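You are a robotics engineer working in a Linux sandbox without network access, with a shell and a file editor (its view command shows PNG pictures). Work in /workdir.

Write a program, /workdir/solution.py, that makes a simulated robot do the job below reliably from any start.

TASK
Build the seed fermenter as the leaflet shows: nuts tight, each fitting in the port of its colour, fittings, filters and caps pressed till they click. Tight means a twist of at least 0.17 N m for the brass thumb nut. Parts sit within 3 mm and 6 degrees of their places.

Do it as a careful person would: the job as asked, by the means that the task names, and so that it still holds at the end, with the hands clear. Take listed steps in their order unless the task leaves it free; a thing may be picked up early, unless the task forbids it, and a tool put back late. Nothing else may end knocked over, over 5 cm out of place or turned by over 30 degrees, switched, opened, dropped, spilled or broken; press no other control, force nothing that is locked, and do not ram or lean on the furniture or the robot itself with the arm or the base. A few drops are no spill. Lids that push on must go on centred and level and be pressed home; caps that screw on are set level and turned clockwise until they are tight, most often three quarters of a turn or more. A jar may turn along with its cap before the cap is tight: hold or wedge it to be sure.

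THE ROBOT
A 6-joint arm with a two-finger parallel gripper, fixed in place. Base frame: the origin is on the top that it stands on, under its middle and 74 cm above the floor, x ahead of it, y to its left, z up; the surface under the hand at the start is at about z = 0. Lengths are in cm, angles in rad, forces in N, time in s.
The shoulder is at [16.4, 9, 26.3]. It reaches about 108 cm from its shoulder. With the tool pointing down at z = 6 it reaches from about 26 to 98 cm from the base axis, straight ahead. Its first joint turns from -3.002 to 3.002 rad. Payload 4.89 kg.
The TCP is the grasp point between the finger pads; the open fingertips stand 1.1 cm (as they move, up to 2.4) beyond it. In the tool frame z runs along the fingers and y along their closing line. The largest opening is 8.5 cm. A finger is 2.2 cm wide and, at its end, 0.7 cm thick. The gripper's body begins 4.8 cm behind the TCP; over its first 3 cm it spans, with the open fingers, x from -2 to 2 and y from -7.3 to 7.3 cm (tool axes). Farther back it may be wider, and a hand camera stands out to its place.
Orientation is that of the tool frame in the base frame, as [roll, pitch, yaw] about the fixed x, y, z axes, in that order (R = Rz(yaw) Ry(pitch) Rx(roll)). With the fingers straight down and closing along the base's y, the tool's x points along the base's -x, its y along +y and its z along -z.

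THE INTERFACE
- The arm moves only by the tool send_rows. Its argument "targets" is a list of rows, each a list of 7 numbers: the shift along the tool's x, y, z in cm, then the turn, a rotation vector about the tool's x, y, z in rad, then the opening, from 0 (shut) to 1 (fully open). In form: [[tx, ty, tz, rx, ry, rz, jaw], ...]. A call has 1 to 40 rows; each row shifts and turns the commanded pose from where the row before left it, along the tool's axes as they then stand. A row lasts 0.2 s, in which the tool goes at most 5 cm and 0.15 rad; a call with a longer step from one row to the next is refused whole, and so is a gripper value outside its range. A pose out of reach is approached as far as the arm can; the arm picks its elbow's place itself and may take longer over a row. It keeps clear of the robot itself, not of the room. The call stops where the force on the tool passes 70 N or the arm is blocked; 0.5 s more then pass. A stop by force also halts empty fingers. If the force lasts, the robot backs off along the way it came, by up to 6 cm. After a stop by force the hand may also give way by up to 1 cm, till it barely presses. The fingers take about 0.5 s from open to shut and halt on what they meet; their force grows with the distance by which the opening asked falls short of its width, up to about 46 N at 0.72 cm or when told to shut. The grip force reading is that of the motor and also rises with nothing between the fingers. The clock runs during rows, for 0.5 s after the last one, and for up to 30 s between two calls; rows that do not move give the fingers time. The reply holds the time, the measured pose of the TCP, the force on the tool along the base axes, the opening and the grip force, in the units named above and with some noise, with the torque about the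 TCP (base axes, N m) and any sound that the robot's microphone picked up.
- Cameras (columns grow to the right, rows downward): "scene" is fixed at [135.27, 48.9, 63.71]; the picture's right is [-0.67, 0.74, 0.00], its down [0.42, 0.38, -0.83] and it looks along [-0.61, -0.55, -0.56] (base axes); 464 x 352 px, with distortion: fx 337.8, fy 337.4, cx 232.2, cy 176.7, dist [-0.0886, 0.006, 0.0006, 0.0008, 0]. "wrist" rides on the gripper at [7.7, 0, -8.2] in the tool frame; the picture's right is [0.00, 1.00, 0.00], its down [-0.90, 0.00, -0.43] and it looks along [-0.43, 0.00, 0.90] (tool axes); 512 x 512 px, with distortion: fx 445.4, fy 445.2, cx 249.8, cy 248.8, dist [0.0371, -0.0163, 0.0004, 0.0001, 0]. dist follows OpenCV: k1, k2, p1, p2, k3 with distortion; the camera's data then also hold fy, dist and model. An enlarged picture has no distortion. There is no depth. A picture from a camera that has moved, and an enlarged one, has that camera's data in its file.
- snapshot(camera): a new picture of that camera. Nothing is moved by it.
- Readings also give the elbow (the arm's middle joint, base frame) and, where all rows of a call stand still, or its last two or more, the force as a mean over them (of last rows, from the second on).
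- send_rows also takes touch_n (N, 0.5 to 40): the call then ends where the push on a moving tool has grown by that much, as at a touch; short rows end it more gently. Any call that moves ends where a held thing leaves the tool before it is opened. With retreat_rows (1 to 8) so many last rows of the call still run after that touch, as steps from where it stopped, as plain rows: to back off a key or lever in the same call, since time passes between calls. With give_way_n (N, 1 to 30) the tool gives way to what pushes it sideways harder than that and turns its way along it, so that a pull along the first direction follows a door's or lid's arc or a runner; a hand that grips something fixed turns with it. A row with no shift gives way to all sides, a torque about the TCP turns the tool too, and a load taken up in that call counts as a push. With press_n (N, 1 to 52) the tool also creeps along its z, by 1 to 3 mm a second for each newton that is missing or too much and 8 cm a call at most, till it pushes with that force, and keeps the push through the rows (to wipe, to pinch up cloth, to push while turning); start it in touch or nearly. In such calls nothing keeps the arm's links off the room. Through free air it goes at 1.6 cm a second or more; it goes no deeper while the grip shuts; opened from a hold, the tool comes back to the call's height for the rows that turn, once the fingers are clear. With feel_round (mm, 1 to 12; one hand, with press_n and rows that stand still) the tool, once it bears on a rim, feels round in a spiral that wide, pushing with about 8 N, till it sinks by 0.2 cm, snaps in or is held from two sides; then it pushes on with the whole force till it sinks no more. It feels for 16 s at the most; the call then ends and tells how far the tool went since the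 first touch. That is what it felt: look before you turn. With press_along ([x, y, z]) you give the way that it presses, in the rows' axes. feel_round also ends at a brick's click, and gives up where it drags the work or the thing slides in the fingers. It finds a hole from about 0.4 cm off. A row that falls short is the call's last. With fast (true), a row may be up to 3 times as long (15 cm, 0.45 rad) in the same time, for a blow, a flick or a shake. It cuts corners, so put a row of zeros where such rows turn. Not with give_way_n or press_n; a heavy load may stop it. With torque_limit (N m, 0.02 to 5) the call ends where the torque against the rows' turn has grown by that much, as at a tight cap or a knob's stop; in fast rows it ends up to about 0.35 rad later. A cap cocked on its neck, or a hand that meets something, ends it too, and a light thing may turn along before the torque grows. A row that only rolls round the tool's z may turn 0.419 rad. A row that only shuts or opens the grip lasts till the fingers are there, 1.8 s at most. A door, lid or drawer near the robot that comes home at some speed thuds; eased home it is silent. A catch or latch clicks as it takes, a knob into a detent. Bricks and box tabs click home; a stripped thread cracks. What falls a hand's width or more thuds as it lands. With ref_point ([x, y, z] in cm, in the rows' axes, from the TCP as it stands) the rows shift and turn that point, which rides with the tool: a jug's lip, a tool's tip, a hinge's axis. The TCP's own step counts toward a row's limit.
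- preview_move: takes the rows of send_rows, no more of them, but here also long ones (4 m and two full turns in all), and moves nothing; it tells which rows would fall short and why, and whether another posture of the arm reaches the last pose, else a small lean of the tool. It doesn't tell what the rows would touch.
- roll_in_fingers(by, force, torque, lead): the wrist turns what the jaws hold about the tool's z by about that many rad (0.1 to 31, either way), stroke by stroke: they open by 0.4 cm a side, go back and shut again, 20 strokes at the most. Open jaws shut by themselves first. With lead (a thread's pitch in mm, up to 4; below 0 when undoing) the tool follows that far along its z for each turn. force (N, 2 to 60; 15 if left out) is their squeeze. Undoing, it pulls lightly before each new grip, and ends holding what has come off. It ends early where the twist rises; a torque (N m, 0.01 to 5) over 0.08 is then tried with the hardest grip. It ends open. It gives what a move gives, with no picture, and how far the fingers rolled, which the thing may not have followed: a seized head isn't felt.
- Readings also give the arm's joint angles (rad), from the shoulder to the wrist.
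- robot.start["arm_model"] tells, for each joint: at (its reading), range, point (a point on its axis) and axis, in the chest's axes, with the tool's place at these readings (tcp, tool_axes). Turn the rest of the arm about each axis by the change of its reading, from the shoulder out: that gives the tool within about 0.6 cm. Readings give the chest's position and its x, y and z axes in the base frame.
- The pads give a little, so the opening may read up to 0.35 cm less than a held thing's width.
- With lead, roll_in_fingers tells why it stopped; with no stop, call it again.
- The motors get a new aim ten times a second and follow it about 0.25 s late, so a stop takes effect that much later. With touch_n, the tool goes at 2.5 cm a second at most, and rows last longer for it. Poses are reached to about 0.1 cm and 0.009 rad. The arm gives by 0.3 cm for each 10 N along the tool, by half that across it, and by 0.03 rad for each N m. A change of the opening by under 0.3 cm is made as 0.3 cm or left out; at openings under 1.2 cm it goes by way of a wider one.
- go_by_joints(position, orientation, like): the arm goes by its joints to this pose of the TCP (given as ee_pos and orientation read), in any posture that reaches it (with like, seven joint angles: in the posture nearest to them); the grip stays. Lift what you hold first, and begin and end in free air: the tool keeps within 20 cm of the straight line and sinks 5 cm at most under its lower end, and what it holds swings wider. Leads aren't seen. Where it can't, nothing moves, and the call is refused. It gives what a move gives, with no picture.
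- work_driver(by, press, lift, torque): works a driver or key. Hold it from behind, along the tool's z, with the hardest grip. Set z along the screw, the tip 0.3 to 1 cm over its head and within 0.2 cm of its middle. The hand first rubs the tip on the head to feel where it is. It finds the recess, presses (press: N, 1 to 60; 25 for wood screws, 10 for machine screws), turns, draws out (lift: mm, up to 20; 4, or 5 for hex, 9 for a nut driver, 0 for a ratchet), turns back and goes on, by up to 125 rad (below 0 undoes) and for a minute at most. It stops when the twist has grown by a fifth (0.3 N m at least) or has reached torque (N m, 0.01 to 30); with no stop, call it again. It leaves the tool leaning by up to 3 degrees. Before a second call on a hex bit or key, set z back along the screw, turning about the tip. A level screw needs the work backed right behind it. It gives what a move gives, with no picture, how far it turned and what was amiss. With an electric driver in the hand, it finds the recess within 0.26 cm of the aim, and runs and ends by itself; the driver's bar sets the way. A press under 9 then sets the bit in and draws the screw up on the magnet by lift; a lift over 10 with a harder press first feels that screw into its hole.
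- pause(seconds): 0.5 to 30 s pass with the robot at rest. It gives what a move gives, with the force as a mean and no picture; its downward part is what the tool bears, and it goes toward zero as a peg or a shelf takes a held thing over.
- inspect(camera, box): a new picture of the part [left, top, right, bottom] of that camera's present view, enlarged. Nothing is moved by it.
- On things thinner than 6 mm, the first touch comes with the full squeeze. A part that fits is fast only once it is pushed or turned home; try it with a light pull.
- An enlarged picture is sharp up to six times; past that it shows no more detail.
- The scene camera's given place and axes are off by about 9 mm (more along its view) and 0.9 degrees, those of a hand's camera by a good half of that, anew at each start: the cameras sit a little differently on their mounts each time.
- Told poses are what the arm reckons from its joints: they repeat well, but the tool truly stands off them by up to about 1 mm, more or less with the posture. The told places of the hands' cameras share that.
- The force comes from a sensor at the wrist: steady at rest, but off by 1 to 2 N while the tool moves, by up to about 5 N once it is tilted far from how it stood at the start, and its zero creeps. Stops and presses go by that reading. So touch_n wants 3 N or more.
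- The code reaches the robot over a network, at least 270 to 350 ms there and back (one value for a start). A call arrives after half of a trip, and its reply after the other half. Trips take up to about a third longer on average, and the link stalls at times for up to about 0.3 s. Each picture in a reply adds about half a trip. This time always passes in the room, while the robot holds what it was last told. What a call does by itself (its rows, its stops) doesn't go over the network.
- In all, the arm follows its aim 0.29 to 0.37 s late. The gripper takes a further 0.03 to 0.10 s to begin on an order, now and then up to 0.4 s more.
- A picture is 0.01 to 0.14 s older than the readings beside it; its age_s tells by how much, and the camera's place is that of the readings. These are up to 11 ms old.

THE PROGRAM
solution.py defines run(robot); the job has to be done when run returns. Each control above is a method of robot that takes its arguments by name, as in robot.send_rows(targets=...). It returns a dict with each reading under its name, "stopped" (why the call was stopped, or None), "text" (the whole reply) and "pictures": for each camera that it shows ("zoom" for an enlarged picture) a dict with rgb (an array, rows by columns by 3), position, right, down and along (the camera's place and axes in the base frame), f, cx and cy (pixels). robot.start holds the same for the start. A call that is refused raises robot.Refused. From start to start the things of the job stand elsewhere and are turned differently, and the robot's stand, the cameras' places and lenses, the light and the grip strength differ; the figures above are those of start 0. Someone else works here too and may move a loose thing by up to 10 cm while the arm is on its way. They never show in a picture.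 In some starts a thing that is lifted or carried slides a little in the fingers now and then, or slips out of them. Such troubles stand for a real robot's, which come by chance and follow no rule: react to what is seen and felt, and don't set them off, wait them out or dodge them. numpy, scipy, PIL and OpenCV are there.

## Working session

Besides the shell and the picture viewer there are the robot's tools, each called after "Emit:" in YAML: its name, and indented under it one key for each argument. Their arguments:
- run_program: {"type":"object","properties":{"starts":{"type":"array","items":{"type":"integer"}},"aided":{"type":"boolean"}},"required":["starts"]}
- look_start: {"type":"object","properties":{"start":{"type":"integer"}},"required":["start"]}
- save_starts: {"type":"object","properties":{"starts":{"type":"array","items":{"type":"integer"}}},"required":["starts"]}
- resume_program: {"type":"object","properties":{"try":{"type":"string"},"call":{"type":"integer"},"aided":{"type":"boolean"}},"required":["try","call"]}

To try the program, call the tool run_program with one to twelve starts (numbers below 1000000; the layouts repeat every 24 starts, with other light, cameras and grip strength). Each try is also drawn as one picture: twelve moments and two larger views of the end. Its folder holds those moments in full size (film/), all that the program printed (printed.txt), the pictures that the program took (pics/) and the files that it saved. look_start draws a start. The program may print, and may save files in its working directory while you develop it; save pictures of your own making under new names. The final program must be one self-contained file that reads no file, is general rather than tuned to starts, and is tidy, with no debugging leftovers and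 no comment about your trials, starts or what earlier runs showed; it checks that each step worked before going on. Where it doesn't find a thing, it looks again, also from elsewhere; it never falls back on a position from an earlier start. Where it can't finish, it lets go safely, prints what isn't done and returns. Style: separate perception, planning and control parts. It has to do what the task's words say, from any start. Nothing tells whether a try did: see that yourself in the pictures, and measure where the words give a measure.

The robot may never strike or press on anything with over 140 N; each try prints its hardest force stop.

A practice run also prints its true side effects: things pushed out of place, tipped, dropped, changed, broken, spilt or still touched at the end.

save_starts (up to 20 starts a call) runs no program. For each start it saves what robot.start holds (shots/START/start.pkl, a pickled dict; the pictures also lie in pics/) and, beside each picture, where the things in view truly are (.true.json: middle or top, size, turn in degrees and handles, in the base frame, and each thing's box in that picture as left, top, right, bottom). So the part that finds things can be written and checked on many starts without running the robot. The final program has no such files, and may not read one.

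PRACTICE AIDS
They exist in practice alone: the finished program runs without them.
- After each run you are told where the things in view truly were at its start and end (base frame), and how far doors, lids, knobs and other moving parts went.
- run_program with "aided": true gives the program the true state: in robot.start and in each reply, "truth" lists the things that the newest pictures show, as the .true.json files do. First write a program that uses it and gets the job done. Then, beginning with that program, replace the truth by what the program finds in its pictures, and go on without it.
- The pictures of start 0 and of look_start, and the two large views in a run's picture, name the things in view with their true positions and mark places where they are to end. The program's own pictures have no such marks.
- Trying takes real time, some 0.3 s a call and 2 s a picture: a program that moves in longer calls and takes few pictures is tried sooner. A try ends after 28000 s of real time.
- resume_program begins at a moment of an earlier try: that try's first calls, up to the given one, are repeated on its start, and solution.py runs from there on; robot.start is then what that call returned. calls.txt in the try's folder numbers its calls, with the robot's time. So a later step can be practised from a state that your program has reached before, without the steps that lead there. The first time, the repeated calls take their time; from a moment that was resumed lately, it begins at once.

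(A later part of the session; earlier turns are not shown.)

```bash
cd /workdir && cat src/p2_vision.py
```

```text
# ------------------------------------------------------------------------------------------------
# Perception
# ------------------------------------------------------------------------------------------------

GOOD_FIT, FAIR_FIT, SURE_FIT = 0.35, 0.5, 0.6
CAMERA_PITCH = np.radians(25.5)
MOUNT = frame((7.69, 0, -8.16), turn((0, -CAMERA_PITCH, 0)) @ turn(np.pi / 2 * UP))
HUES = {'red': (3, 9, 0.45), 'orange': (21, 8, 0.45), 'beige': (34, 14, 0.15), 'brass': (42, 12, 0.3),
        'yellow': (47, 10, 0.5), 'green': (132, 25, 0.3), 'teal': (184, 20, 0.25), 'blue': (221, 16, 0.5),
        'purple': (268, 25, 0.25)}


def fingertip(opening):
    """How far the fingertips stand beyond the TCP at this opening."""
    return np.sqrt(5.75 ** 2 - (opening / 2 - 0.57) ** 2) - 3.3


def ramp(value, low, high):
    return np.clip((value - low) / (high - low), 0, 1)


def tint(rgb, colour):
    """For each pixel, given as a multiple of the bench's colour, how much it looks like this colour, from 0 to 1."""
    hue, saturation, value = cv2.split(cv2.cvtColor(rgb.astype(np.float32), cv2.COLOR_RGB2HSV))
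    if colour == 'white':
        return ramp(saturation, 0.25, 0.15) * ramp(value, 0.95, 1.2)
    if colour == 'steel':
        return ramp(saturation, 0.3, 0.18) * ramp(value, 0.3, 0.5)
    if colour == 'black':
        return ramp(value, 0.75, 0.45) * ramp(saturation * value, 0.14, 0.07)
    centre, spread, least = HUES[colour]
    return np.exp(-(wrap(hue - centre, 360) / spread) ** 4) * ramp(saturation, least - 0.08, least + 0.08)


def likeness(rgb, bench, colour):
    """The tint in a light that shows the bench as given. An overexposed channel may be brighter than it reads."""
    return np.maximum(tint(rgb / bench, colour), tint(np.where(rgb > 250, (330, 285, 285), rgb) / bench, colour))


def sample(image, at):
    at = at.astype(np.float32)
    return cv2.remap(image, at[..., 0], at[..., 1], cv2.INTER_LINEAR, borderMode=cv2.BORDER_CONSTANT)


def edge_tensor(rgb, blur):
    """Edge power and its two parts by direction (cos 2a, sin 2a), and the power that mere grain reaches."""
    image = cv2.GaussianBlur(22 * np.sqrt(rgb.astype(np.float32) + 8), (0, 0), blur)
    gx, gy = cv2.Sobel(image, -1, 1, 0, scale=0.125), cv2.Sobel(image, -1, 0, 1, scale=0.125)
    xx, yy, xy = (gx * gx).mean(2), (gy * gy).mean(2), (gx * gy).mean(2)
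    grain = max(9 * float(np.percentile((xx + yy)[::3, ::3], 40)), (1.2 / blur) ** 2)
    return np.dstack([xx + yy, xx - yy, 2 * xy]), grain


class View:
    """An undistorted picture of the wrist camera, with the tool's pose and opening when it was taken."""

    def __init__(self, picture, opening):
        self.rgb, self.opening = picture['rgb'], opening
        self.focal, self.centre = picture['f'], np.array([picture['cx'], picture['cy']])
        self.size = np.array(self.rgb.shape[1::-1])
        axes = Rotation.from_matrix(np.array([picture['right'], picture['down'], picture['along']]).T)
        self.tool = frame(picture['position'], axes.as_matrix()) @ inverse(MOUNT)
        self.tensors = {}

    def pixels(self, in_camera):
        return in_camera[..., :2] / np.maximum(in_camera[..., 2:], 0.1) * self.focal + self.centre

    def tensor(self, blur):
        if blur not in self.tensors:
            self.tensors[blur] = edge_tensor(self.rgb, blur)
        return self.tensors[blur]

    def behind_fingers(self, in_tool, eye):
        """Which points, in the tool frame, the fingers hide from an eye at this place."""
        ray = in_tool - eye
        ray = np.where(abs(ray) < 1e-6, 1e-6, ray)
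        half, tip = self.opening / 2, fingertip(self.opening)
        hidden = np.zeros(in_tool.shape[:-1], bool)
        for side in (1, -1):
            for x, outer, end in ((1.18, 1.2, tip + 0.08), (2.0, 3.2, tip - 3.4)):
                a = (np.array([-x, side * (half - 0.03), -8]) - eye) / ray
                b = (np.array([x, side * (half + outer), end]) - eye) / ray
                hidden |= np.minimum(a, b).max(-1) < np.minimum(np.maximum(a, b).min(-1), 1)
        return hidden


class Sight:
    """A shape's edges in one view.

    place(x) gives the shape's pose in the camera's frame for the unknowns x; veil tells which points, in
    that frame, something else hides.
    """

    def __init__(self, view, shape, place, veil):
        self.view, self.shape, self.place, self.veil = view, shape, place, veil
        self.at = self.normal = self.double = self.scale = self.stretch = self.slope = None

    def linearise(self, x):
        """Projects the edges, and notes how they move with the unknowns. False if too few are in view."""
        pose, view = self.place(x), self.view
        eye = inverse(pose)[:3, 3]
        points, tangents = self.shape.edges(eye, 7 * norm(eye) / view.focal)
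        seen = apply(pose, points)
        at = view.pixels(seen)
        keep = (at > 3).all(1) & (at < view.size - 4).all(1) & (seen[:, 2] > 1) & ~self.veil(seen)
        points, self.at, self.scale = points[keep], at[keep], view.focal / seen[keep, 2]
        along = view.pixels(apply(pose, points + 0.01 * tangents[keep])) - self.at
        self.normal = along[:, ::-1] * [1, -1] / np.maximum(norm(along, axis=1), 1e-9)[:, None]
        self.stretch = norm(along, axis=1) / (0.01 * self.scale)
        self.double = np.c_[self.normal[:, 0] ** 2 - self.normal[:, 1] ** 2, 2 * self.normal.prod(1)]
        self.slope = np.stack([(view.pixels(apply(self.place(x + step), points)) - self.at) / 1e-4
                               for step in 1e-4 * np.eye(len(x))], 2)
        return len(points) >= 10

    def pace(self):
        """How far each edge point moves across its edge, in cm, for a unit of each unknown."""
        return np.einsum('ni,nik->nk', self.normal, self.slope) / self.scale[:, None]

    def agreement(self, steps, width):
        """For each trial step of the unknowns, how well edges of the right direction lie within this width."""
        tensor, grain = self.view.tensor(1.2)
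        field = tensor[..., 1:] / (tensor[..., :1] + grain)
        field = cv2.GaussianBlur(field, (0, 0), max(width * np.median(self.scale), 0.5))
        few = slice(None, None, len(self.at) * len(steps) // 500000 + 1)
        return np.concatenate([
            (sample(field, self.at[few] + np.einsum('nik,mk->mni', self.slope[few], part)) * self.double[few])
            .sum(2).mean(1) for part in np.array_split(steps, len(steps) // 2000 + 1)])

    def offsets(self, width):
        """From each edge point to the picture's best edge within about this width: its distance and its worth."""
        reach = max(2.5 * width * np.median(self.scale), 3)
        tensor, grain = self.view.tensor(1.2 if reach < 16 else 2.4)
        steps = np.linspace(-reach, reach, int(np.clip(3 * reach, 15, 61)))
        across = sample(tensor, self.at[:, None] + steps[None, :, None] * self.normal[:, None])
        strength = np.sqrt(np.maximum((across[..., 1:] * self.double[:, None]).sum(2), 0))
        left, mid, right = strength[:, :-2], strength[:, 1:-1], strength[:, 2:]
        worth = np.where((mid >= left) & (mid > right), mid ** 2 / (across[:, 1:-1, 0] + grain), 0)
        best = np.argmax(worth * np.sqrt(mid) * np.exp(-0.5 * (2.5 * steps[1:-1] / reach) ** 2), 1)
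        pick = np.arange(len(best)), best
        curve = np.minimum(left[pick] - 2 * mid[pick] + right[pick], -1e-6)
        pixels = steps[1:-1][best] + np.clip(0.5 * (left[pick] - right[pick]) / curve, -0.5, 0.5) * (steps[1] - steps[0])
        return pixels / self.scale, ramp(worth[pick], 0.25, 0.75)


def search(sight, x, spans):
    """The best of ever finer grids of the unknowns round x; spans gives the half range of each."""
    x, spans = np.array(x, float), np.array(spans, float)
    count = 12 if np.count_nonzero(spans) < 4 else 6
    for _ in range(4):
        if not sight.linearise(x):
            break
        pace = np.maximum(np.sqrt((sight.pace() ** 2).mean(0)), 1e-6)
        width = max((spans * pace).max() / count, 0.02)
        axes = [np.linspace(-span, span, 2 * int(np.ceil(span * p / width)) + 1) for span, p in zip(spans, pace)]
        steps = np.stack(np.meshgrid(*axes), -1).reshape(-1, len(x))
        x += steps[np.argmax(sight.agreement(steps, 0.7 * width))]
        if width < 0.035:
            break
        spans = np.minimum(spans, 2.5 * width / pace)
    return x


def refine(sights, x, spread, widths=(0.06, 0.04, 0.025, 0.015)):
    """Robust least squares on the edges' offsets, with the unknowns expected within spread of zero.

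    Returns the unknowns and the share of the edges that the pictures confirm.
    """
    x, prior, quality = np.array(x, float), np.diag(1 / np.square(spread)), 0.0
    for width in widths:
        usable = [sight for sight in sights if sight.linearise(x)]
        if not usable:
            return x, 0.0
        pace = np.vstack([sight.pace() for sight in usable])
        gap, worth = np.hstack([sight.offsets(width) for sight in usable])
        limit = np.maximum(width, 1 / np.concatenate([sight.scale for sight in usable]))
        step = np.zeros(len(x))
        for _ in range(4):
            weight = worth / (1 + ((gap - pace @ step) / limit) ** 2) ** 2 / (3 * limit) ** 2
            step = np.linalg.solve(pace.T @ (pace * weight[:, None]) + prior, pace.T @ (weight * gap) - prior @ x)
        x += step
        quality = float(np.mean(worth * (abs(gap - pace @ step) < 1.3 * limit)))
    return x, quality


class Eye:
    """The wrist camera: takes views and fits the parts' shapes to them."""

    CELL = 0.1

    def __init__(self, lens, arm):
        self.arm = arm
        self.focal, self.centre, self.size = lens['f'], np.array([lens['cx'], lens['cy']]), len(lens['rgb'])
        self.mount = MOUNT.copy()
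        self.bench = 0.0
        self.bench_colour = np.full(3, 150.0)

    def camera(self, view):
        return view.tool @ self.mount

    def look(self, point=None, radius=None):
        """A view of this radius round the point, or of all that the camera sees."""
        box = [0, 0, self.size, self.size]
        if point is not None:
            x, y, depth = apply(inverse(self.arm.pose @ self.mount), point)
            depth = max(depth, 1.0)
            half = self.focal * radius / depth * (1 + (x * x + y * y) / depth ** 2)
            half = np.clip(half, self.size / 12, self.size / 2 - 1)
            centre = np.clip(self.centre + self.focal * np.array([x, y]) / depth, half, self.size - 1 - half)
            box = [int(v) for v in (*(centre - half), *(centre + half))]
        view = View(self.arm.call('inspect', camera='wrist', box=box)['pictures']['zoom'], self.arm.opening)
        self.arm.correct(view.tool)
        return view

    def sees(self, view, point, radius):
        """Whether all within this radius of the point is in the view, clear of the fingers."""
        points = apply(inverse(self.camera(view)), point + radius * np.array([(1, 0, 0), (-1, 0, 0), (0, 1, 0), (0, -1, 0)]))
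        at = view.pixels(points)
        return (at > 0).all() and (at < view.size).all() and not self.veil(view, ())(points).any()

    def note_bench(self, view):
        """Learns in what colour the light shows the bench, which fills most of this view."""
        pixels = view.rgb[::4, ::4].reshape(-1, 3).astype(float)
        grey = pixels[(np.ptp(pixels, axis=1) < 0.25 * pixels.max(1)) & (pixels.max(1) > 50)]
        self.bench_colour = np.median(grey if len(grey) > 100 else pixels, 0)

    def veil(self, view, others):
        """A test for points in the camera's frame: do the fingers or these other things hide them?"""
        frames = [(thing.kind, inverse(thing.pose) @ self.camera(view)) for thing in others if thing.pose is not None]

        def hidden(points):
            result = view.behind_fingers(apply(self.mount, points), self.mount[:3, 3])
            for kind, into in frames:
                result |= kind.shape.hides(apply(into, points), into[:3, 3], 0.03)
            return result
        return hidden

    def fit(self, shape, pose, views, spread, spans=None, others=(), axes=np.eye(3), pivot=None, widths=(0.06, 0.04, 0.025, 0.015)):
        """Fits the shape, starting from this pose. Returns its pose and the share of its edges that was found.

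        spread tells how far it may be off, spans how far to search: three shifts and three turns along these axes.
        """
        free = np.flatnonzero(spread)

        def posed(x):
            change = np.zeros(6)
            change[free] = x
            return moved(pose, axes @ change[:3], axes @ change[3:], pivot)

        def sight(view):
            into = inverse(self.camera(view))
            return Sight(view, shape, lambda x: into @ posed(x), self.veil(view, others))

        sights = [sight(view) for view in views]
        x = np.zeros(len(free)) if spans is None else search(sights[0], np.zeros(len(free)), np.array(spans)[free])
        x, quality = refine(sights, x, np.array(spread)[free], widths)
        return posed(x), quality

    def fit_held(self, kind, view, held):
        """Fits a part between the fingers, starting from this pose in the tool frame.

        One view hardly tells how far off a thing is, so the fit that needs the least sliding is preferred:
        none, then sliding by its weight, then any.
        """
        start, pivot, across = view.tool @ held, apply(view.tool, (0, 0, 1.8)), view.tool[:3, 1]
        axes = np.c_[unit(np.cross(across, UP)), across, np.cross(unit(np.cross(across, UP)), across)]
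        spin = bool(kind.period) or start[2, 2] < 0.95

        def fit(pose, spread, spans, doubt):
            pose, quality = self.fit(kind.whole or kind.shape, pose, [view], spread, spans, (), axes, pivot)
            return quality - doubt, pose, quality

        fits = [fit(start, (0.05, 0.03, 0.08, 0.01 if kind.wall else 0.003, 0.03, 0.02 * spin), None, 0)]
        if fits[0][0] < SURE_FIT:
            sags = np.sign(held[1, 3]) * np.array([0, -0.2, -0.4, -0.6]) if kind.wall else [0]
            spins = np.arange(-4, 5) * 0.3 / kind.radius if kind.period else [0]
            turns = (0.3 if kind.wall else 0.005, 0.3, 0.1 * spin)
            for sag, pitch, angle in product(sags, (0, -0.3, 0.3), spins):
                other = moved(start, spin=axes @ (sag, pitch, 0), pivot=pivot) @ upright((0, 0, 0), angle)
                fits += [fit(other, (0.03, 0.05, 1, *turns), (0.1, 0, 0.8, 0.1 * bool(kind.wall), 0.17, 0), 0.05),
                         fit(other, (1, 0.05, 1, *turns), (0.8, 0, 0.8, 0, 0.17, 0), 0.15)]
        return max(fits, key=lambda fit: fit[0])[1:]

    def stood_up(self, pose, view, height):
        """The pose upright, moved along the line of sight to this height."""
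        eye = self.camera(view)[:3, 3]
        return upright(eye + (pose[:3, 3] - eye) * (height - eye[2]) / (pose[2, 3] - eye[2]), yaw_of(pose))

    def orient(self, kind, pose, view, others):
        """The pose, turned about its axis as the view best shows it."""
        into = inverse(self.camera(view))
        sight = Sight(view, kind.shape, lambda x: into @ pose @ upright((0, 0, 0), x[0]), self.veil(view, others))
        steps = np.linspace(-0.09, 0.09, 13)[:, None]
        scores = [(score, yaw + step[0]) for yaw in np.arange(0, kind.period, 0.18) if sight.linearise(np.array([yaw]))
                  for score, step in zip(sight.agreement(steps, 0.08), steps)]
        return pose @ upright((0, 0, 0), max(scores, default=(0, 0))[1])

    def key(self, kind, pose, views):
        """Of the three turns at which a part with three studs or holes nearly fits, the one that the views bear out."""
        poses = [pose]
        for spans in ((2.5, 2.5, 0, 0, 0, 0.2), (0.3, 0.3, 0, 0, 0, 0.2)):
            poses += [self.fit(kind.shape, pose @ upright((0, 0, 0), angle), views, (2, 2, 1, 0.003, 0.003, 0.2), spans,
                               widths=(0.2, 0.1, 0.06, 0.04))[0] for angle in np.radians([0, 120, 240])]
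            pose = max(poses, key=lambda pose: self.evidence(kind.shape, pose, views, ()))
        return pose

    def sight_axes(self, view, point):
        """Axes whose z runs along the view's line of sight through the point."""
        return turn(-lean_of(frame(axes=np.outer(unit(point - self.camera(view)[:3, 3]), UP))))

    def evidence(self, shape, pose, views, others):
        """How much more of the shape's edges these views bear out than chance would."""
        total = 0.0
        for view in views:
            sight = Sight(view, shape, lambda x, view=view: inverse(self.camera(view)) @ pose, self.veil(view, others))
            if sight.linearise(np.zeros(1)):
                gap, worth = sight.offsets(0.03)
                total += (worth * (abs(gap) < np.maximum(0.035, 1.3 / sight.scale)) - GOOD_FIT) @ sight.stretch
        return total

    def attitudes(self, kind, point, view, others):
        """Poses at any lean that fit the view with the part's heart near the point; the best come first."""
        shape, axes, span = kind.whole or kind.shape, self.sight_axes(view, point), min(0.3 + 0.5 * kind.size, 2)
        leans = np.arange(0, 76, 15) if kind.radius > 3 else np.arange(0, kind.most_lean + 1, 30)
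        spins = np.arange(0, np.pi / 3 if kind is PLATE else kind.period or 0.1, 0.36)
        starts = [frame(point, turn((*polar(lean, toward), 0))) @ upright((0, 0, 0), spin) @ frame(-kind.heart)
                  for lean, spin in product(np.radians(leans), spins)
                  for toward in np.linspace(0, 2 * np.pi, int(16 * np.sin(lean)) + 1, endpoint=False)]
        poses = [self.fit(shape, start, [view], (2, 2, 0.5, 0.15, 0.15, 0.3), (span, span, 0, 0, 0, 0.2), others,
                          axes, point, (0.1, 0.06, 0.04))[0] for start in starts]
        return sorted(poses, key=lambda pose: -self.evidence(shape, pose, [view], others))

    def strays(self, view, kind, others):
        """Lines of sight, likeliest first, to things of the kind's colour that stand out from what is around them."""
        camera = self.camera(view)
        size = kind.radius * view.focal * -camera[2, 2] / (camera[2, 3] - self.bench)
        around = cv2.medianBlur(view.rgb, min(int(3 * size) + 10, 127) * 2 + 1) + 20.0
        weight = ramp((abs(view.rgb + 20.0 - around) / around).max(2), 0.06, 0.25).astype(np.float32)
        weight *= likeness(view.rgb, self.bench_colour, kind.colour)
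        for other in others:
            known = np.zeros(weight.shape, np.uint8)
            corners = view.pixels(apply(inverse(camera) @ other.pose, other.kind.skin[:, :3]))
            cv2.fillConvexPoly(known, cv2.convexHull(np.clip(corners, -3000, 3000).astype(np.int32)), 1)
            own = 0.2 if other.kind.radius > 3 else likeness(view.rgb, self.bench_colour, other.kind.colour)
            weight *= 1 - cv2.dilate(known, np.ones((5, 5))) * (0.6 + 0.35 * own)
        score = cv2.GaussianBlur(weight, (0, 0), 0.75 * size)
        peaks = np.argwhere((score >= cv2.dilate(score, np.ones((2 * int(size) + 1,) * 2))) & (score > 0.06))
        return [camera[:3, :3] @ unit(np.r_[(peak[::-1] - view.centre) / view.focal, 1])
                for peak in sorted(peaks, key=lambda peak: -score[tuple(peak)])]

    def calibrate(self, sightings, span):
        """Finds how the camera truly sits on the hand, from (thing, views) seen from several sides.

        The things may be as far as span from their poses. Returns their true poses and the quality of the fit.
        """
        def posed(index, x):
            change = x[6 + 4 * index:]
            return moved(sightings[index][0].pose, change[:3], change[3] * UP)

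        def mounted(x):
            return self.mount @ frame(x[:3], turn(x[3:6]))

        def sight(index, view):
            return Sight(view, sightings[index][0].kind.shape,
                         lambda x: inverse(view.tool @ mounted(x)) @ posed(index, x), self.veil(view, ()))

        def bearings(pose, marks):
            points = apply(pose, marks)
            return 1000 * (points[:, :2] / points[:, 2:]).ravel()

        spread = np.array([0.5] * 3 + [0.015] * 3 + [1, 1, 0.5, 0.1] * len(sightings))
        rows, gaps = [], []
        for index, (thing, views) in enumerate(sightings):
            marks = np.array([(x, y, z) for x, y, z, _ in thing.kind.shape.circles])
            fits = [self.fit(thing.kind.shape, thing.pose, [view], (3, 3, 1, 0.02, 0.02, 0.1), (span, span, 0, 0, 0, 0.05),
                             widths=(0.2, 0.1, 0.06, 0.04, 0.025)) for view in views]
            for view, (pose, quality) in zip(views, fits):
                if quality > 0.7 * max(fit[1] for fit in fits):
                    place = sight(index, view).place
                    start = bearings(place(0 * spread), marks)
                    rows.append(np.array([(bearings(place(step), marks) - start) / 1e-4 for step in 1e-4 * np.eye(len(spread))]).T)
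                    gaps.append(bearings(inverse(self.camera(view)) @ pose, marks) - start)
        if len(rows) < 4:
            raise Trouble('too few good views to calibrate the camera')
        pace = np.vstack(rows)
        x = np.linalg.solve(pace.T @ pace + np.diag(1 / spread ** 2), pace.T @ np.concatenate(gaps))
        x, quality = refine([sight(index, view) for index, (_, views) in enumerate(sightings) for view in views],
                            x, spread, (0.08, 0.05, 0.03, 0.02, 0.015))
        poses = [posed(index, x) for index in range(len(sightings))]
        self.mount = mounted(x)
        return poses, quality

    def colour_share(self, view, pose, patch, colour, others=()):
        """How much of a ring-shaped patch (inner radius, outer radius, height) at this pose has the colour."""
        inner, outer, height = patch
        radii, angles = np.meshgrid(np.linspace(inner, outer, 7)[1:-1], np.linspace(0, 6.2, 32))
        points = apply(inverse(self.camera(view)) @ pose, np.c_[(*polar(radii.ravel(), angles.ravel()),
                                                                 np.full(radii.size, height))])
        at = view.pixels(points)
        seen = (at > 0).all(1) & (at < view.size - 1).all(1) & ~self.veil(view, others)(points)
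        if seen.sum() < 10:
            return 0.0
        pixels = sample(view.rgb, at[None, seen])
        glare = (pixels.max(2) > 245) & (colour != 'white')
        return float(np.average(likeness(pixels, self.bench_colour, colour), weights=np.where(glare, 0.05, 1)))

    def plan_view(self, view, grid, height):
        """The picture as if seen from straight above, true to scale at this height, and where it is valid."""
        points = apply(inverse(self.camera(view)), np.dstack([grid, np.full(grid.shape[:2], height)]))
        at = view.pixels(points)
        valid = (at > 1).all(2) & (at < view.size - 2).all(2) & (points[..., 2] > 1)
        return sample(view.rgb, at), cv2.erode(valid.astype(np.float32), np.ones((5, 5)))

    def footprint(self, view):
        """A grid of the places (x, y) on the bench that the view covers."""
        camera = self.camera(view)
        corners = np.array([(0, 0), (1, 0), (0, 1), (1, 1)]) * view.size
        rays = np.c_[(corners - view.centre) / view.focal, np.ones(4)] @ camera[:3, :3].T
        ends = camera[:2, 3] + rays[:, :2] * ((camera[2, 3] - self.bench) / np.maximum(-rays[:, 2], 0.75))[:, None]
        low, high = np.minimum(ends.min(0), camera[:2, 3]), np.maximum(ends.max(0), camera[:2, 3])
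        return np.dstack(np.meshgrid(np.arange(low[0], high[0], self.CELL), np.arange(low[1], high[1], self.CELL)))

    def spot(self, view, kind, foot, count=12):
        """The likeliest places in the view for a part of this kind that stands upright at this height."""
        grid = self.footprint(view)

        def disc(radius):
            steps = np.arange(-int(radius / self.CELL) - 3, int(radius / self.CELL) + 4) * self.CELL
            x, y = np.meshgrid(steps, steps)
            return np.hypot(x, y), np.arctan2(y, x)

        def spread_over(image, kernel):
            return cv2.filter2D(image, cv2.CV_32F, kernel.astype(np.float32), borderType=cv2.BORDER_CONSTANT)

        edges = 0
        for radius, height in kind.signs:
            rgb, valid = self.plan_view(view, grid, foot + height)
            tensor, _ = edge_tensor(rgb, 0.7)
            field = tensor[..., 1:] / (tensor[..., :1] + 16) * valid[..., None]
            far, angle = disc(radius)
            ring = np.exp(-0.5 * ((far - radius) / (0.06 + 0.015 * radius)) ** 2)
            ring /= ring.sum() * len(kind.signs)
            edges += spread_over(field[..., 0], ring * np.cos(2 * angle))
            edges += spread_over(field[..., 1], ring * np.sin(2 * angle))
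        inner, outer, height = kind.patch
        rgb, valid = self.plan_view(view, grid, foot + height)
        far, _ = disc(outer)
        face = (far >= inner) & (far <= outer)
        colour = spread_over(likeness(rgb, self.bench_colour, kind.colour) * valid, face / face.sum())
        score = (np.maximum(edges, 0) + 0.1) * colour
        peaks = np.argwhere((score >= cv2.dilate(score, np.ones((15, 15)))) & (score > 0.22))
        peaks = sorted(peaks, key=lambda peak: -score[tuple(peak)])[:count]
        return [np.r_[grid[row, column], foot] for row, column in peaks]
```

```bash
cd /workdir && cat src/p3_plan.py
```

```text
# ------------------------------------------------------------------------------------------------
# Planning
# ------------------------------------------------------------------------------------------------

UPPER_ARM, FOREARM, SIDESTEP, WRIST, HAND = 42.5, 39.2, 13.4, 10.0, 24.2
DOWNWARD = np.diag([-1.0, 1.0, -1.0])
PLAY = 0.6
LEAST_ROOM = 0.15
APPROACH, HOVER, DRAG = 5.0, 3.0, 4.0
MID_BENCH, BENCH_EDGE = np.array([70.0, 0.0, 0.0]), 21.0
RELOCATION = 16
YAWS = np.radians(np.arange(0, 360, 5))
TILTS = np.radians([0, 5, -5, 10, -10, 15, -15, 20, 24, 28, 31, 34, 37, 40, 43, 46, 50])


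def heading(yaw, tilt=0.0):
    """The axes of a tool that points down, turned by yaw and then tilted toward its camera's side."""
    return turn(yaw * UP) @ turn((0, tilt, 0)) @ DOWNWARD


def holding(kind, yaw, tilt, wall):
    """The tool's pose in a part's frame, holding it with this yaw and tilt, this far beside its axis.

    The less of the part there is to grip, the nearer to its axis the lower corner of a tilted pad is kept.
    """
    axes, sine, cosine = heading(yaw, tilt), abs(np.sin(tilt)), np.cos(tilt)
    corner = min(1.1 * (cosine - sine), max(0.15 * (kind.waist[1] - kind.grip) * cosine / max(sine, 1e-6), 0.3))
    tips = turn(yaw * UP) @ (np.sign(tilt) * (corner - 1.1 * cosine), wall, kind.grip + 1.1 * sine)
    return frame(tips - fingertip(kind.width) * axes[:, 2], axes)


def pad_corners(pose, width):
    """The two corners of the fingertips, midway between the fingers."""
    return apply(pose, [(x, 0, fingertip(width)) for x in (-1.1, 1.1)])


def is_pinch(pose, width, floor):
    """Whether the fingers, at this pose of the tool, close on a level line and clear of the floor."""
    return abs(pose[2, 1]) < 0.07 and pad_corners(pose, width)[:, 2].min() > floor + 0.12


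def pinches(thing, yaw, tilt):
    """Tool poses with this yaw and tilt that pinch a fallen thing, each with the length of its waist between the pads."""
    kind, axes, floor = thing.kind, heading(yaw, tilt), thing.lowest
    waist = apply(thing.pose, np.outer(np.linspace(*kind.waist, 31), UP))
    for aside, deep in product(np.arange(-1.5, 1.6, 0.25), np.arange(-0.25, 1.3, 0.25)):
        pose = frame(waist.mean(0) + axes @ (aside, 0, deep - fingertip(kind.width)), axes)
        x, _, z = apply(inverse(pose), waist).T
        length = np.ptp(kind.waist) * np.mean((abs(x) < 1.05) * ramp(fingertip(kind.width) - z, 0, 0.45))
        is_clear = kind.is_plain or apply(inverse(thing.pose), pad_corners(pose, kind.width))[:, 2].min() > kind.grip
        if length > 0.22 and is_clear and is_pinch(pose, kind.width, floor):
            yield pose, length


def upturns(thing):
    """Ways to turn a fallen thing upright, or else nearer to that, or just to lay it elsewhere.

    Each is a cost, the tool's pose in the thing's frame, and the thing's new pose with its heart over the origin.
    """
    kind, axis = thing.kind, thing.pose[:3, 2]
    yaws = YAWS[::6] if abs(axis[2]) > 0.997 else np.arctan2(axis[1], axis[0]) + np.array([0, np.pi])
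    for yaw, tilt in product(yaws, np.radians(np.arange(-45, 61, 5))):
        options, lean = list(pinches(thing, yaw, tilt)), np.arctan2(axis[:2] @ polar(1, yaw), axis[2])
        leans_left = {lean: RELOCATION, 0: 0}
        if not kind.rest:
            leans_left.update({left: 4 * abs(left) for left in (0.15, -0.15, 0.3, -0.3) if abs(left) < abs(lean)})
        if abs(lean) > 1.9:
            leans_left.update({left: 8 + abs(left) for left in (1.1, -1.1, 1.45, -1.45, 1.75, -1.75)})
        for left, price in leans_left.items():
            swing, hangs = wrap(left - lean), kind.rest and not left
            if not options or not -0.8 < tilt + swing < 1.05 + 0.3 * bool(hangs):
                continue
            axes = turn((0, swing, 0)) @ turn(-yaw * UP) @ thing.pose[:3, :3]
            axes = axes if left else turn(lean_of(frame(axes=axes))) @ axes
            pose = frame(-axes @ kind.heart * (1, 1, 0), axes)
            pose[2, 3] = 0 if hangs else -Thing(kind, pose).lowest
            ways = []
            for tool, length in options:
                grasp = inverse(thing.pose) @ tool
                drop = max((0.5 if hangs else 0.1) - pad_corners(pose @ grasp, kind.width)[:, 2].min(), 0)
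                cost = price + 3 * max(1.6 - length, 0) ** 2 + 4 * drop + 0.5 * (tilt ** 2 + (tilt + swing) ** 2)
                ways += [(cost, grasp, moved(pose, drop * UP))] * int(drop <= (0 if hangs else 0.6))
            yield from sorted(ways, key=lambda way: way[0])[:1]


def beads(a, b, radius, count):
    """Balls (x, y, z, radius) in a row."""
    return np.c_[np.linspace(a, b, count), np.full(count, radius)]


def hand_balls(opening):
    """Balls that fill the finger pads, and balls that fill the rest of the hand, in the tool frame."""
    half, tip = opening / 2, fingertip(opening)
    pads, rest = [], [beads((0, 0, -10.6), (0, 0, -HAND - 3), 4.6, 8), beads((8.2, 0, -9.3), (4, 0, -13), 2.4, 4)]
    for side in (1, -1):
        rest.append(beads((-4.6, 0.8 * side, -9.6), (-4.6, 0.8 * side, -11.6), 1.6, 2))
        pads += [beads((x, side * (half + 0.38), tip - 0.36), (x, side * (half + 0.38), tip - 3.5), 0.42, 7)
                 for x in (-0.78, -0.26, 0.26, 0.78)]
        knuckle = 5.6 + 0.07 * opening
        for x in (-0.8, 0.8):
            links = [(x, side * (half + 0.7), tip - 3.2), (x, side * (half + 2.5), tip - 5.1), (x, side * knuckle, -6.6)]
            rest += [beads(links[0], links[1], 0.7, 4), beads(links[1], links[2], 0.8, 6),
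                     beads(links[2], (x, side * 3, -8.6), 1.2, 3),
                     beads((1.5 * x, side * (half + 0.8), tip - 4.5), (1.5 * x, side * 1.3, -7.8), 0.8, 6)]
    return np.vstack(pads), np.vstack(rest)


def carried(pose, balls):
    return np.c_[apply(pose, balls[:, :3]), balls[:, 3]]


def gap_between(balls, others):
    return (cdist(balls[:, :3], others[:, :3]) - balls[:, 3:] - others[:, 3]).min()


class Linkage:
    """The arm's kinematics, with its elbow up and its wrist as at the start."""

    def __init__(self, start):
        model = start['arm_model']
        self.base = np.add(start['chest position'], model['point'][0])
        self.limits = np.delete(model['range'], 2, 0) + [0.04, -0.04]
        self.limits[0, 0], self.limits[2, 0] = -1.6, 0.14

    def chain(self, joints):
        """The tool's pose at these joint angles, and balls that fill the forearm, the wrist and the rest of the robot."""
        ahead, left = np.r_[polar(1, joints[0]), 0], np.r_[polar(1, joints[0] + np.pi / 2), 0]
        pitch = joints[1] + joints[2] - joints[3]
        upper, fore, up, out = (np.sin(angle) * ahead + np.cos(angle) * UP
                                for angle in (joints[1], joints[1] + joints[2], pitch, pitch + np.pi / 2))
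        elbow = self.base + UPPER_ARM * upper
        wrist = elbow + FOREARM * fore
        corner = wrist + SIDESTEP * left
        z = np.cos(joints[4]) * left - np.sin(joints[4]) * up
        x = -np.cos(joints[5]) * out - np.sin(joints[5]) * np.cross(z, out)
        return (frame(corner + WRIST * out + HAND * z, np.c_[x, np.cross(z, x), z]),
                np.vstack([beads(elbow, wrist, 4.6, 20), beads(elbow, elbow + 14 * left, 7.0, 3)]),
                np.vstack([beads(wrist - 2 * left, corner, 4.8, 7), beads(corner - 2 * out, corner + WRIST * out, 4.8, 6)]),
                np.vstack([beads(self.base * (1, 1, 0), self.base + 2 * UP, 8.0, 8),
                           beads(self.base, self.base + 16 * left, 7.0, 5), beads(self.base + 14 * left, elbow + 14 * left, 6.0, 12)]))

    def solve(self, pose, strict=True):
        """The joint angles for this pose; None if it is out of reach, unless the nearest ones will do."""
        x, z = pose[:3, 0], pose[:3, 2]
        centre = pose[:3, 3] - HAND * z - self.base
        swing = np.arctan2(centre[1], centre[0]) - np.arcsin(min(SIDESTEP / np.hypot(*centre[:2]), 1))
        ahead, left = np.r_[polar(1, swing), 0], np.r_[polar(1, swing + np.pi / 2), 0]
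        out = unit(np.cross(z, left))
        far, high = (centre - WRIST * out) @ ahead, (centre - WRIST * out)[2]
        bend = np.arccos(np.clip((far ** 2 + high ** 2 - UPPER_ARM ** 2 - FOREARM ** 2) / (2 * UPPER_ARM * FOREARM), -1, 1))
        lean = np.arctan2(far, high) - np.arctan2(FOREARM * np.sin(bend), UPPER_ARM + FOREARM * np.cos(bend))
        joints = np.array([swing, lean, bend, lean + bend - np.arctan2(-out[2], out @ ahead), np.arccos(z @ left),
                           np.arctan2(-x @ np.cross(z, out), -x @ out)])
        within = (joints >= self.limits[:, 0]).all() and (joints <= self.limits[:, 1]).all()
        return joints if within or not strict else None


class Planner:
    """Chooses poses and paths that are in reach and clear of the things and of the furniture."""

    def __init__(self, linkage, things):
        self.linkage, self.things = linkage, things
        self.hands = {}

    def gap_to_things(self, balls, ignore=()):
        return min((thing.gaps(balls).min() for thing in self.things if thing.pose is not None and thing not in ignore),
                   default=np.inf)

    @staticmethod
    def gap_to_furniture(balls):
        """The bench lies under the work; the pegboard and the leaflet's sloping stand are to the right of it."""
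        x, y, z, radius = balls.T
        leaflet = np.max([68 - x, 0.87 * (y + 19 + 0.55 * z), z - 30], 0)
        return (np.min([z, y + 43, leaflet], 0) - radius).min()

    def is_on_bench(self, point):
        return 22 < point[0] < 118 and point[1] < BENCH_EDGE and self.gap_to_furniture(np.array([(*point[:2], 1, 0)])) > 0

    def room(self, joints, opening, ignore=(), load=None):
        """The least gap between the arm, with its load (thing, pose in the tool frame), and all else."""
        opening = round(opening, 1)
        if opening not in self.hands:
            self.hands[opening] = hand_balls(opening)
        pose, forearm, wrist, trunk = self.linkage.chain(joints)
        pads, hand = (carried(pose, balls) for balls in self.hands[opening])
        if load:
            thing, held = load
            hand, ignore = np.vstack([hand, carried(pose @ held, thing.kind.skin)]), (thing, *ignore)
        balls = np.vstack([forearm, wrist, hand])
        return min(self.gap_to_things(np.vstack([balls, pads]), ignore), self.gap_to_furniture(balls),
                   (pads[:, 2] - pads[:, 3]).min() + 0.6,
                   gap_between(np.vstack([wrist, hand]), trunk) - 1.5, gap_between(hand, forearm) - 3.1)

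    def room_over(self, pose, heights, opening, ignore=()):
        """The least gap with the tool at these heights over the pose; negative where one is out of reach."""
        solutions = [self.linkage.solve(moved(pose, height * UP)) for height in heights]
        if any(joints is None for joints in solutions) or np.ptp([joints[5] for joints in solutions]) > 1:
            return -1.0
        return min(self.room(joints, opening, ignore) for joints in solutions)

    def rise(self, pose, height, back=0.0):
        """Joint angles on the way from the pose up to this height, with the tool drawn in toward the base if need be.

        The tool first backs out this far along its axis.
        """
        inward = unit((self.linkage.base - pose[:3, 3]) * [1, 1, 0])
        own, pose = self.linkage.solve(pose, strict=False), pose @ frame(-back * UP)
        way, climb = [own], max(height - pose[2, 3], 0)
        for up in np.linspace(0, climb, int(np.ceil(climb / 4)) + 1)[0 if back else 1:]:
            for drawn in np.arange(0, 20, 1.0):
                joints = self.linkage.solve(moved(pose, up * UP + drawn * inward), strict=False)
                if joints[2] >= min(self.linkage.limits[2, 0], own[2]):
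                    break
            way.append(np.r_[joints[:5], own[5]])
        return way

    def rows(self, first, last):
        """How many rows a move between these joint angles takes."""
        poses = [self.linkage.chain(joints)[0] for joints in np.linspace(first, last, 6)]
        paces = [max(norm((b - a)[:3, 3]) / 4.3, norm(turn_between(a, b)) / 0.14) for a, b in zip(poses, poses[1:])]
        return int(np.ceil(5 * max(paces) - 0.05))

    def route(self, start, goal, opening, load=None):
        """Poses that lead from the start to the goal, over the top of whatever is between them."""
        first, last = self.linkage.solve(start, strict=False), self.linkage.solve(goal)
        if last is None:
            raise Trouble('a pose is out of reach')
        at_ends = min(self.room(first, opening, load=load), self.room(last, opening, load=load))
        lowest = min(start[2, 3], goal[2, 3])
        if norm((goal - start)[:2, 3]) > 14:
            tops = [thing.highest for thing in self.things if thing.pose is not None and not (load and thing is load[0])]
            hanging = apply(load[1], load[0].kind.bottom * UP)[2] if load else 0
            lowest = max(tops + [STUD_TOP]) + max(hanging, 2.4) + 2.5
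        detour = np.r_[self.linkage.solve(frame(MID_BENCH + (-10, 0, 34), DOWNWARD))[:5], (first[5] + last[5]) / 2]

        def path(corners):
            return [joints for a, b in zip(corners, corners[1:]) for joints in np.linspace(a, b, 2 * self.rows(a, b) + 1)[1:]]

        def is_clear(corners, wanted):
            return all(self.room(joints, opening, load=load) >= min(wanted, at_ends - 0.15) for joints in path(corners))

        def way_out(pose, height, wanted):
            """As much as is clear of a way up, for a hand that cannot rise straight to the height."""
            ways = [self.rise(pose, height, back) for back in (0, 4, 8)]
            ways = [way[:1 + [*map(is_clear, zip(way, way[1:]), repeat(wanted)), False].index(False)] for way in ways]
            return max(ways, key=lambda way: self.linkage.chain(way[-1])[0][2, 3])

        for is_plain, via, wanted, height in product((True, False), ([], [detour]), (1.5, 0.6, 0.1), lowest + np.arange(0, 24, 3)):
            up, down = (self.rise(pose, height) if is_plain else way_out(pose, height, wanted) for pose in (start, goal))
            corners = up + via + down[::-1]
            if is_clear(corners, wanted):
                return [self.linkage.chain(joints)[0] for joints in path(corners)[1:-1:2]] + [goal]
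        raise Trouble('there is no clear way')

    def viewpoint(self, point, distance, yaw, slant, opening, load=None):
        """A clear pose from which the camera looks at the point, with about this yaw and slant from the vertical."""
        for yaw_change in sorted(np.radians(np.arange(-180, 180, 20)), key=abs):
            for slant_change in (0, -0.2, -0.4, 0.2, 0.45):
                axes = heading(yaw + yaw_change, CAMERA_PITCH - slant - slant_change)
                pose = frame(point - axes @ apply(MOUNT, (0, 0, distance)), axes)
                joints = self.linkage.solve(pose)
                is_off_base = norm((pose[:3, 3] - self.linkage.base)[:2]) > 22
                if joints is not None and is_off_base and self.room(joints, opening, load=load) > 2:
                    return pose
        raise Trouble('there is no place to look from')

    def rate(self, pose, heights, opening, ignore):
        """The wrist's roll at this pose, and a cost that grows as room or reach run short there and at these heights."""
        joints = self.linkage.solve(pose)
        room = -1.0 if joints is None else self.room_over(pose, heights, opening, ignore)
        if room < LEAST_ROOM:
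            return 0.0, np.inf
        return joints[5], 3 * max(1 - room, 0) + 4 * max(0.4 - joints[2], 0) + 3 * max(abs(joints[5]) - 2.8, 0)

    def stance(self, point, opening, ignore, roll):
        """The roomiest pose that points the tool straight down at the point; roll is the wrist's present one."""
        poses = [frame(point, heading(yaw)) for yaw in YAWS]
        rolls, costs = np.array([self.rate(pose, (0, 2), opening, ignore) for pose in poses]).T
        if costs.min() == np.inf:
            raise Trouble('there is no room for the hand')
        return poses[np.argmin(costs + 0.3 * abs(rolls - roll))]

    def grasp(self, thing, goal, heights, roll):
        """Chooses how to hold a thing from its top, so that it can go to the goal.

        heights are those over the goal that the tool must pass; roll is the wrist's present one.
        Returns the tool's pose in the thing's frame and the turn that the thing gets at the goal, or None.
        """
        kind, opening = thing.kind, thing.kind.width + 2 * PLAY
        spins = YAWS[None, :] - YAWS[:, None]
        unfit = np.where(abs(wrap(spins, kind.period or YAWS[1])) < 0.01, 0, np.inf)
        lifts = (0, 2.5, max(APPROACH, 1.5 - kind.bottom))
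        chosen, lowest, floor = None, np.inf, thing.lowest
        for tilt, wall in product(TILTS, {kind.wall, -kind.wall}):
            price = 1.5 * bool(tilt) + 6 * abs(tilt)
            if price >= lowest:
                continue
            grasps = [holding(kind, yaw, tilt, wall) for yaw in YAWS]
            rolls, costs = np.array([self.rate(thing.pose @ grasp, lifts, opening, (thing,))
                                     if is_pinch(thing.pose @ grasp, kind.width, floor) else (0, np.inf)
                                     for grasp in grasps]).T
            if price + costs.min() < lowest:
                ends, more = np.array([self.rate(goal @ grasp, heights, opening, (thing,)) for grasp in grasps]).T
                total = price + (costs + 0.1 * abs(rolls - roll))[:, None] + more + 0.1 * abs(ends - rolls[:, None]) + unfit
                best = np.unravel_index(total.argmin(), total.shape)
                if total[best] < lowest:
                    chosen, lowest = (grasps[best[0]], spins[best]), total[best]
        return chosen

    def free_places(self, thing, bench):
        """Places well back from the edge with the most room round them, the nearer to the thing the better."""
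        places = np.array([(x, y, bench) for x in np.arange(44, 95, 5.0) for y in np.arange(-10, 11, 5.0)])
        room = [min(self.gap_to_things(beads(place + UP, place + 8 * UP, 0, 2), (thing,)), BENCH_EDGE - 6 - place[1], 12)
                for place in places]
        return places[np.argsort(0.04 * norm(places - thing.middle, axis=1) - room)[:6]]

    def can_lie(self, thing, pose):
        """Whether the thing, in this pose, would be well on the bench and clear of the others."""
        skin = carried(pose, thing.kind.skin)
        return skin[:, 1].max() < BENCH_EDGE - 3 and self.gap_to_things(skin, (thing,)) > 1

    def can_rest(self, thing, bench):
        """Whether the thing, in its pose, would neither float nor sink into the bench or another part."""
        kind = thing.kind
        skin, heart = carried(thing.pose, kind.skin), carried(thing.pose, np.array([(kind.wall, 0, kind.heart[2], 0)]))
        racks = [other for other in self.things if other.kind is RACK]
        is_apart = self.gap_to_things(heart, racks) > 0.2 and thing.lowest > bench - 0.42
        return is_apart and min(self.gap_to_things(skin), thing.lowest - bench) < 1

    def resting_place(self, thing, held, pose, bench):
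        """Where to put down a thing that is held like this: in the pose, if the hand has room there, or else nearby."""
        places = [pose[:3, 3] * (1, 1, 0)] + list(self.free_places(thing, bench)) * (not Thing(thing.kind, pose).hangs)
        for place, yaw in product(places, sorted(wrap(YAWS[::3]), key=abs)):
            other = moved(pose, (place - pose[:3, 3]) * (1, 1, 0), yaw * UP)
            if self.room_over(other @ inverse(held), (0.3, HOVER), thing.kind.width + 0.8, (thing,)) > 0:
                return other
        return pose

    def drag(self, thing):
        """Chooses how the shut fingers take a thing to where the hand has more room: from behind it, or by its top.

        Returns the tool's pose at the start and its shift from there, or None.
        """
        skin = carried(thing.pose, thing.kind.skin)
        top = skin[skin[:, 2] > thing.highest - 0.2, :3].mean(0)
        top += thing.kind.wall * unit((MID_BENCH - top) * (1, 1, 0)) * (not thing.leans)

        def merit(shift):
            hand = beads(top + shift, top + shift + 8 * UP, 0, 5)
            way = np.vstack([skin + np.r_[share * shift + 0.3 * UP, 0] for share in (0.25, 0.5, 1)])
            room = min(self.gap_to_things(hand, (thing,)), self.gap_to_furniture(hand + (0, 0, 8, 0)), 8)
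            return room - 0.2 * norm(top + shift - MID_BENCH) + 10 * min(self.gap_to_things(way, (thing,)), 0)

        def behind(shift):
            line = beads(*[(*(top - far * unit(shift))[:2], thing.lowest + 0.9) for far in (0, 14)], 0, 57)
            return line[np.argmax(thing.gaps(line) > 1.5), :3]

        for shift in sorted((np.r_[polar(DRAG, angle), 0] for angle in YAWS[::4]), key=merit, reverse=True)[:4]:
            for point, ignore in [(behind(shift), ())] * bool(thing.leans) + [(top, (thing,))]:
                poses = [frame(point - heading(yaw, tilt) @ (-np.sign(tilt), 0, fingertip(0)), heading(yaw, tilt))
                         for yaw, tilt in product(YAWS[::3], np.radians(np.arange(-24, 70, 8)))]
                costs = [self.rate(pose, (0, 2), 0, ignore)[1] + self.rate(moved(pose, shift), (0, 2), 0, (thing,))[1]
                         + 2 * (1 + pose[2, 2]) for pose in poses]
                if min(costs) < np.inf:
                    return poses[np.argmin(costs)], shift
        return None

    def upturn(self, thing, bench):
        """Chooses how to pick up a fallen thing, and where to stand it, hang it up or lay it across the arm's reach.

        Returns the tool's pose in the thing's frame and the thing's new pose, or None.
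        """
        kind, opening = thing.kind, thing.kind.width + 2 * PLAY
        lifts, free = (0, 2.5, max(APPROACH, 1.5 - kind.bottom)), self.free_places(thing, bench)
        ways, chosen, lowest = sorted(upturns(thing), key=lambda way: way[0]), None, np.inf
        for price, grasp, pose in ways:
            if price >= lowest:
                break
            next_grasps = [way[1] for way in ways[:4] if way[0] < RELOCATION <= price]
            price += self.rate(thing.pose @ grasp, lifts[:2], opening, (thing,))[1]
            hangs = kind.rest and not Thing(kind, pose).leans
            for place, yaw in product([thing.slot[:3, 3]] if hangs else free, YAWS[::3 if hangs else 6]):
                goal = upright(place, yaw) @ pose
                cost = price + 3 * abs(goal[:2, 2] @ unit(place[:2])) * (not next_grasps)
                if cost + 0.3 < lowest and (hangs or self.can_lie(thing, goal)):
                    cost += self.rate(goal @ grasp, lifts, opening, (thing,))[1]
                    if next_grasps and cost < lowest:
                        cost += min(self.rate(goal @ other, lifts[:2], opening + 1, (thing,))[1] for other in next_grasps)
                    if cost < lowest:
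                        chosen, lowest = (grasp, goal), cost
        return chosen
```

```bash
cd /workdir && cat src/p4_control.py
```

```text
# ------------------------------------------------------------------------------------------------
# Control
# ------------------------------------------------------------------------------------------------

FULL_OPENING = 8.5
SIDE_GIVE = 0.015
WRIST_SWING = 2.95


class Arm:
    """Moves the tool, and keeps its pose in the frame in which the wrist camera's place is told."""

    def __init__(self, robot):
        self.robot = robot
        self.offset, self.idle_force = np.zeros(3), np.zeros(3)
        self.reply = self.pose = self.opening = None
        self.clicked = False
        self.note(robot.start)
        self.jaw = min(self.opening / FULL_OPENING, 1.0)
        self.offset = View(robot.start['pictures']['wrist'], self.opening).tool[:3, 3] - self.pose[:3, 3]
        self.note(robot.start)

    @property
    def roll(self):
        return self.reply['joint angles'][-1]

    @property
    def push(self):
        """The force on the tool, less what it read when it last settled in free air."""
        return self.reply['force'] - self.idle_force

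    def call(self, control, **arguments):
        """Calls one of the robot's controls, and listens for a click."""
        try:
            reply = getattr(self.robot, control)(**arguments)
        except self.robot.Refused as refusal:
            raise Trouble(f'the robot refused a call: {refusal}') from None
        self.clicked |= 'snap' in reply['text'].partition('heard:')[2]
        return reply

    def note(self, reply):
        """Takes over the readings of a move. Returns why it was stopped, or None."""
        self.reply, self.opening = reply, reply['opening']
        self.pose = frame(reply['ee_pos'] + self.offset, Rotation.from_euler('xyz', reply['orientation']).as_matrix())
        return reply.get('stopped')

    def correct(self, pose):
        """Takes over the finer reading of the pose that comes with a picture."""
        self.offset += 0.1 * (pose - self.pose)[:3, 3]
        self.pose = pose

    def send(self, rows, **options):
        """Returns why the rows were stopped, or None."""
        for first in range(0, len(rows), 40):
            targets = [[*map(float, row), self.jaw] for row in rows[first:first + 40]]
            stopped = self.note(self.call('send_rows', targets=targets, **options))
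            if stopped:
                return stopped
        return None

    def follow(self, poses, stride=4.5, **options):
        """Goes straight from one of the poses to the next, by rows of this length at most."""
        rows, here, last = [], self.pose, self.pose
        for pose in poses:
            shift, spin = (pose - last)[:3, 3], turn_between(last, pose)
            count = int(max(norm(shift) / stride, norm(spin) / 0.145)) + 1
            for share in np.arange(1, count + 1) / count:
                goal, axes = moved(last, share * shift, share * spin), here[:3, :3]
                step, twist = np.round((goal - here)[:3, 3] @ axes, 2), np.round(turn_between(here, goal) @ axes, 3)
                rows.append(np.r_[step, twist])
                here = here @ frame(step, turn(twist))
            last = pose
        return self.send(rows, **options)

    def shift(self, step, stride=4.5, **options):
        return self.follow([moved(self.pose, step)], stride, **options)

    def settle(self, pose):
        """Comes down on the pose, which is in free air, from just above it."""
        stopped = self.follow([moved(pose, height * UP) for height in (0.8, 0.4, 0.2, 0)], touch_n=12)
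        if stopped:
            raise Trouble(f'the hand was stopped in what seemed free air: {stopped}')
        self.idle_force = np.array(self.reply['force'])

    def grip(self, opening):
        self.jaw = float(np.clip(opening / FULL_OPENING, 0, 1))
        self.send(np.zeros((2, 6)))

    def feel_in(self):
        """Feels for the way into a hole under the load, and pushes lightly till it sinks no more."""
        self.send(np.zeros((2, 6)), press_n=8, feel_round=3, press_along=[float(v) for v in -self.pose[2, :3]])

    def press(self, most, depth=np.inf):
        """Presses down by steps, yielding sideways, till it clicks, is this deep or pushes this hard; then eases off."""
        start, sent = self.pose, np.zeros(3)
        for _ in range(int(most / 4) + 2):
            if self.clicked or self.push[2] > most or (start - self.pose)[2, 3] > depth:
                break
            step = SIDE_GIVE * self.push * (1, 1, 0) - 0.25 * UP
            if self.shift(step):
                return
            sent += step
        if self.push[2] > 3:
            self.shift(0.85 * ((self.pose - start)[:3, 3] - sent))

    def twist(self, angle, advance=0.0, **options):
        """Advances along the tool's axis, then rolls the wrist by the angle."""
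        count = int(abs(angle) / 0.41) + 1
        return self.send([(0, 0, advance, 0, 0, 0)] * bool(advance) + [(0, 0, 0, 0, 0, angle / count)] * count, **options)

    def tighten(self, torque):
        """Turns the nut between the fingers till the twist rises to the torque. Tells whether it did."""
        stopped = self.note(self.call('roll_in_fingers', by=6.0, force=15, torque=torque, lead=10 * THREAD_PITCH))
        self.jaw = self.opening / FULL_OPENING
        return 'rose to the torque' in (stopped or '')
```

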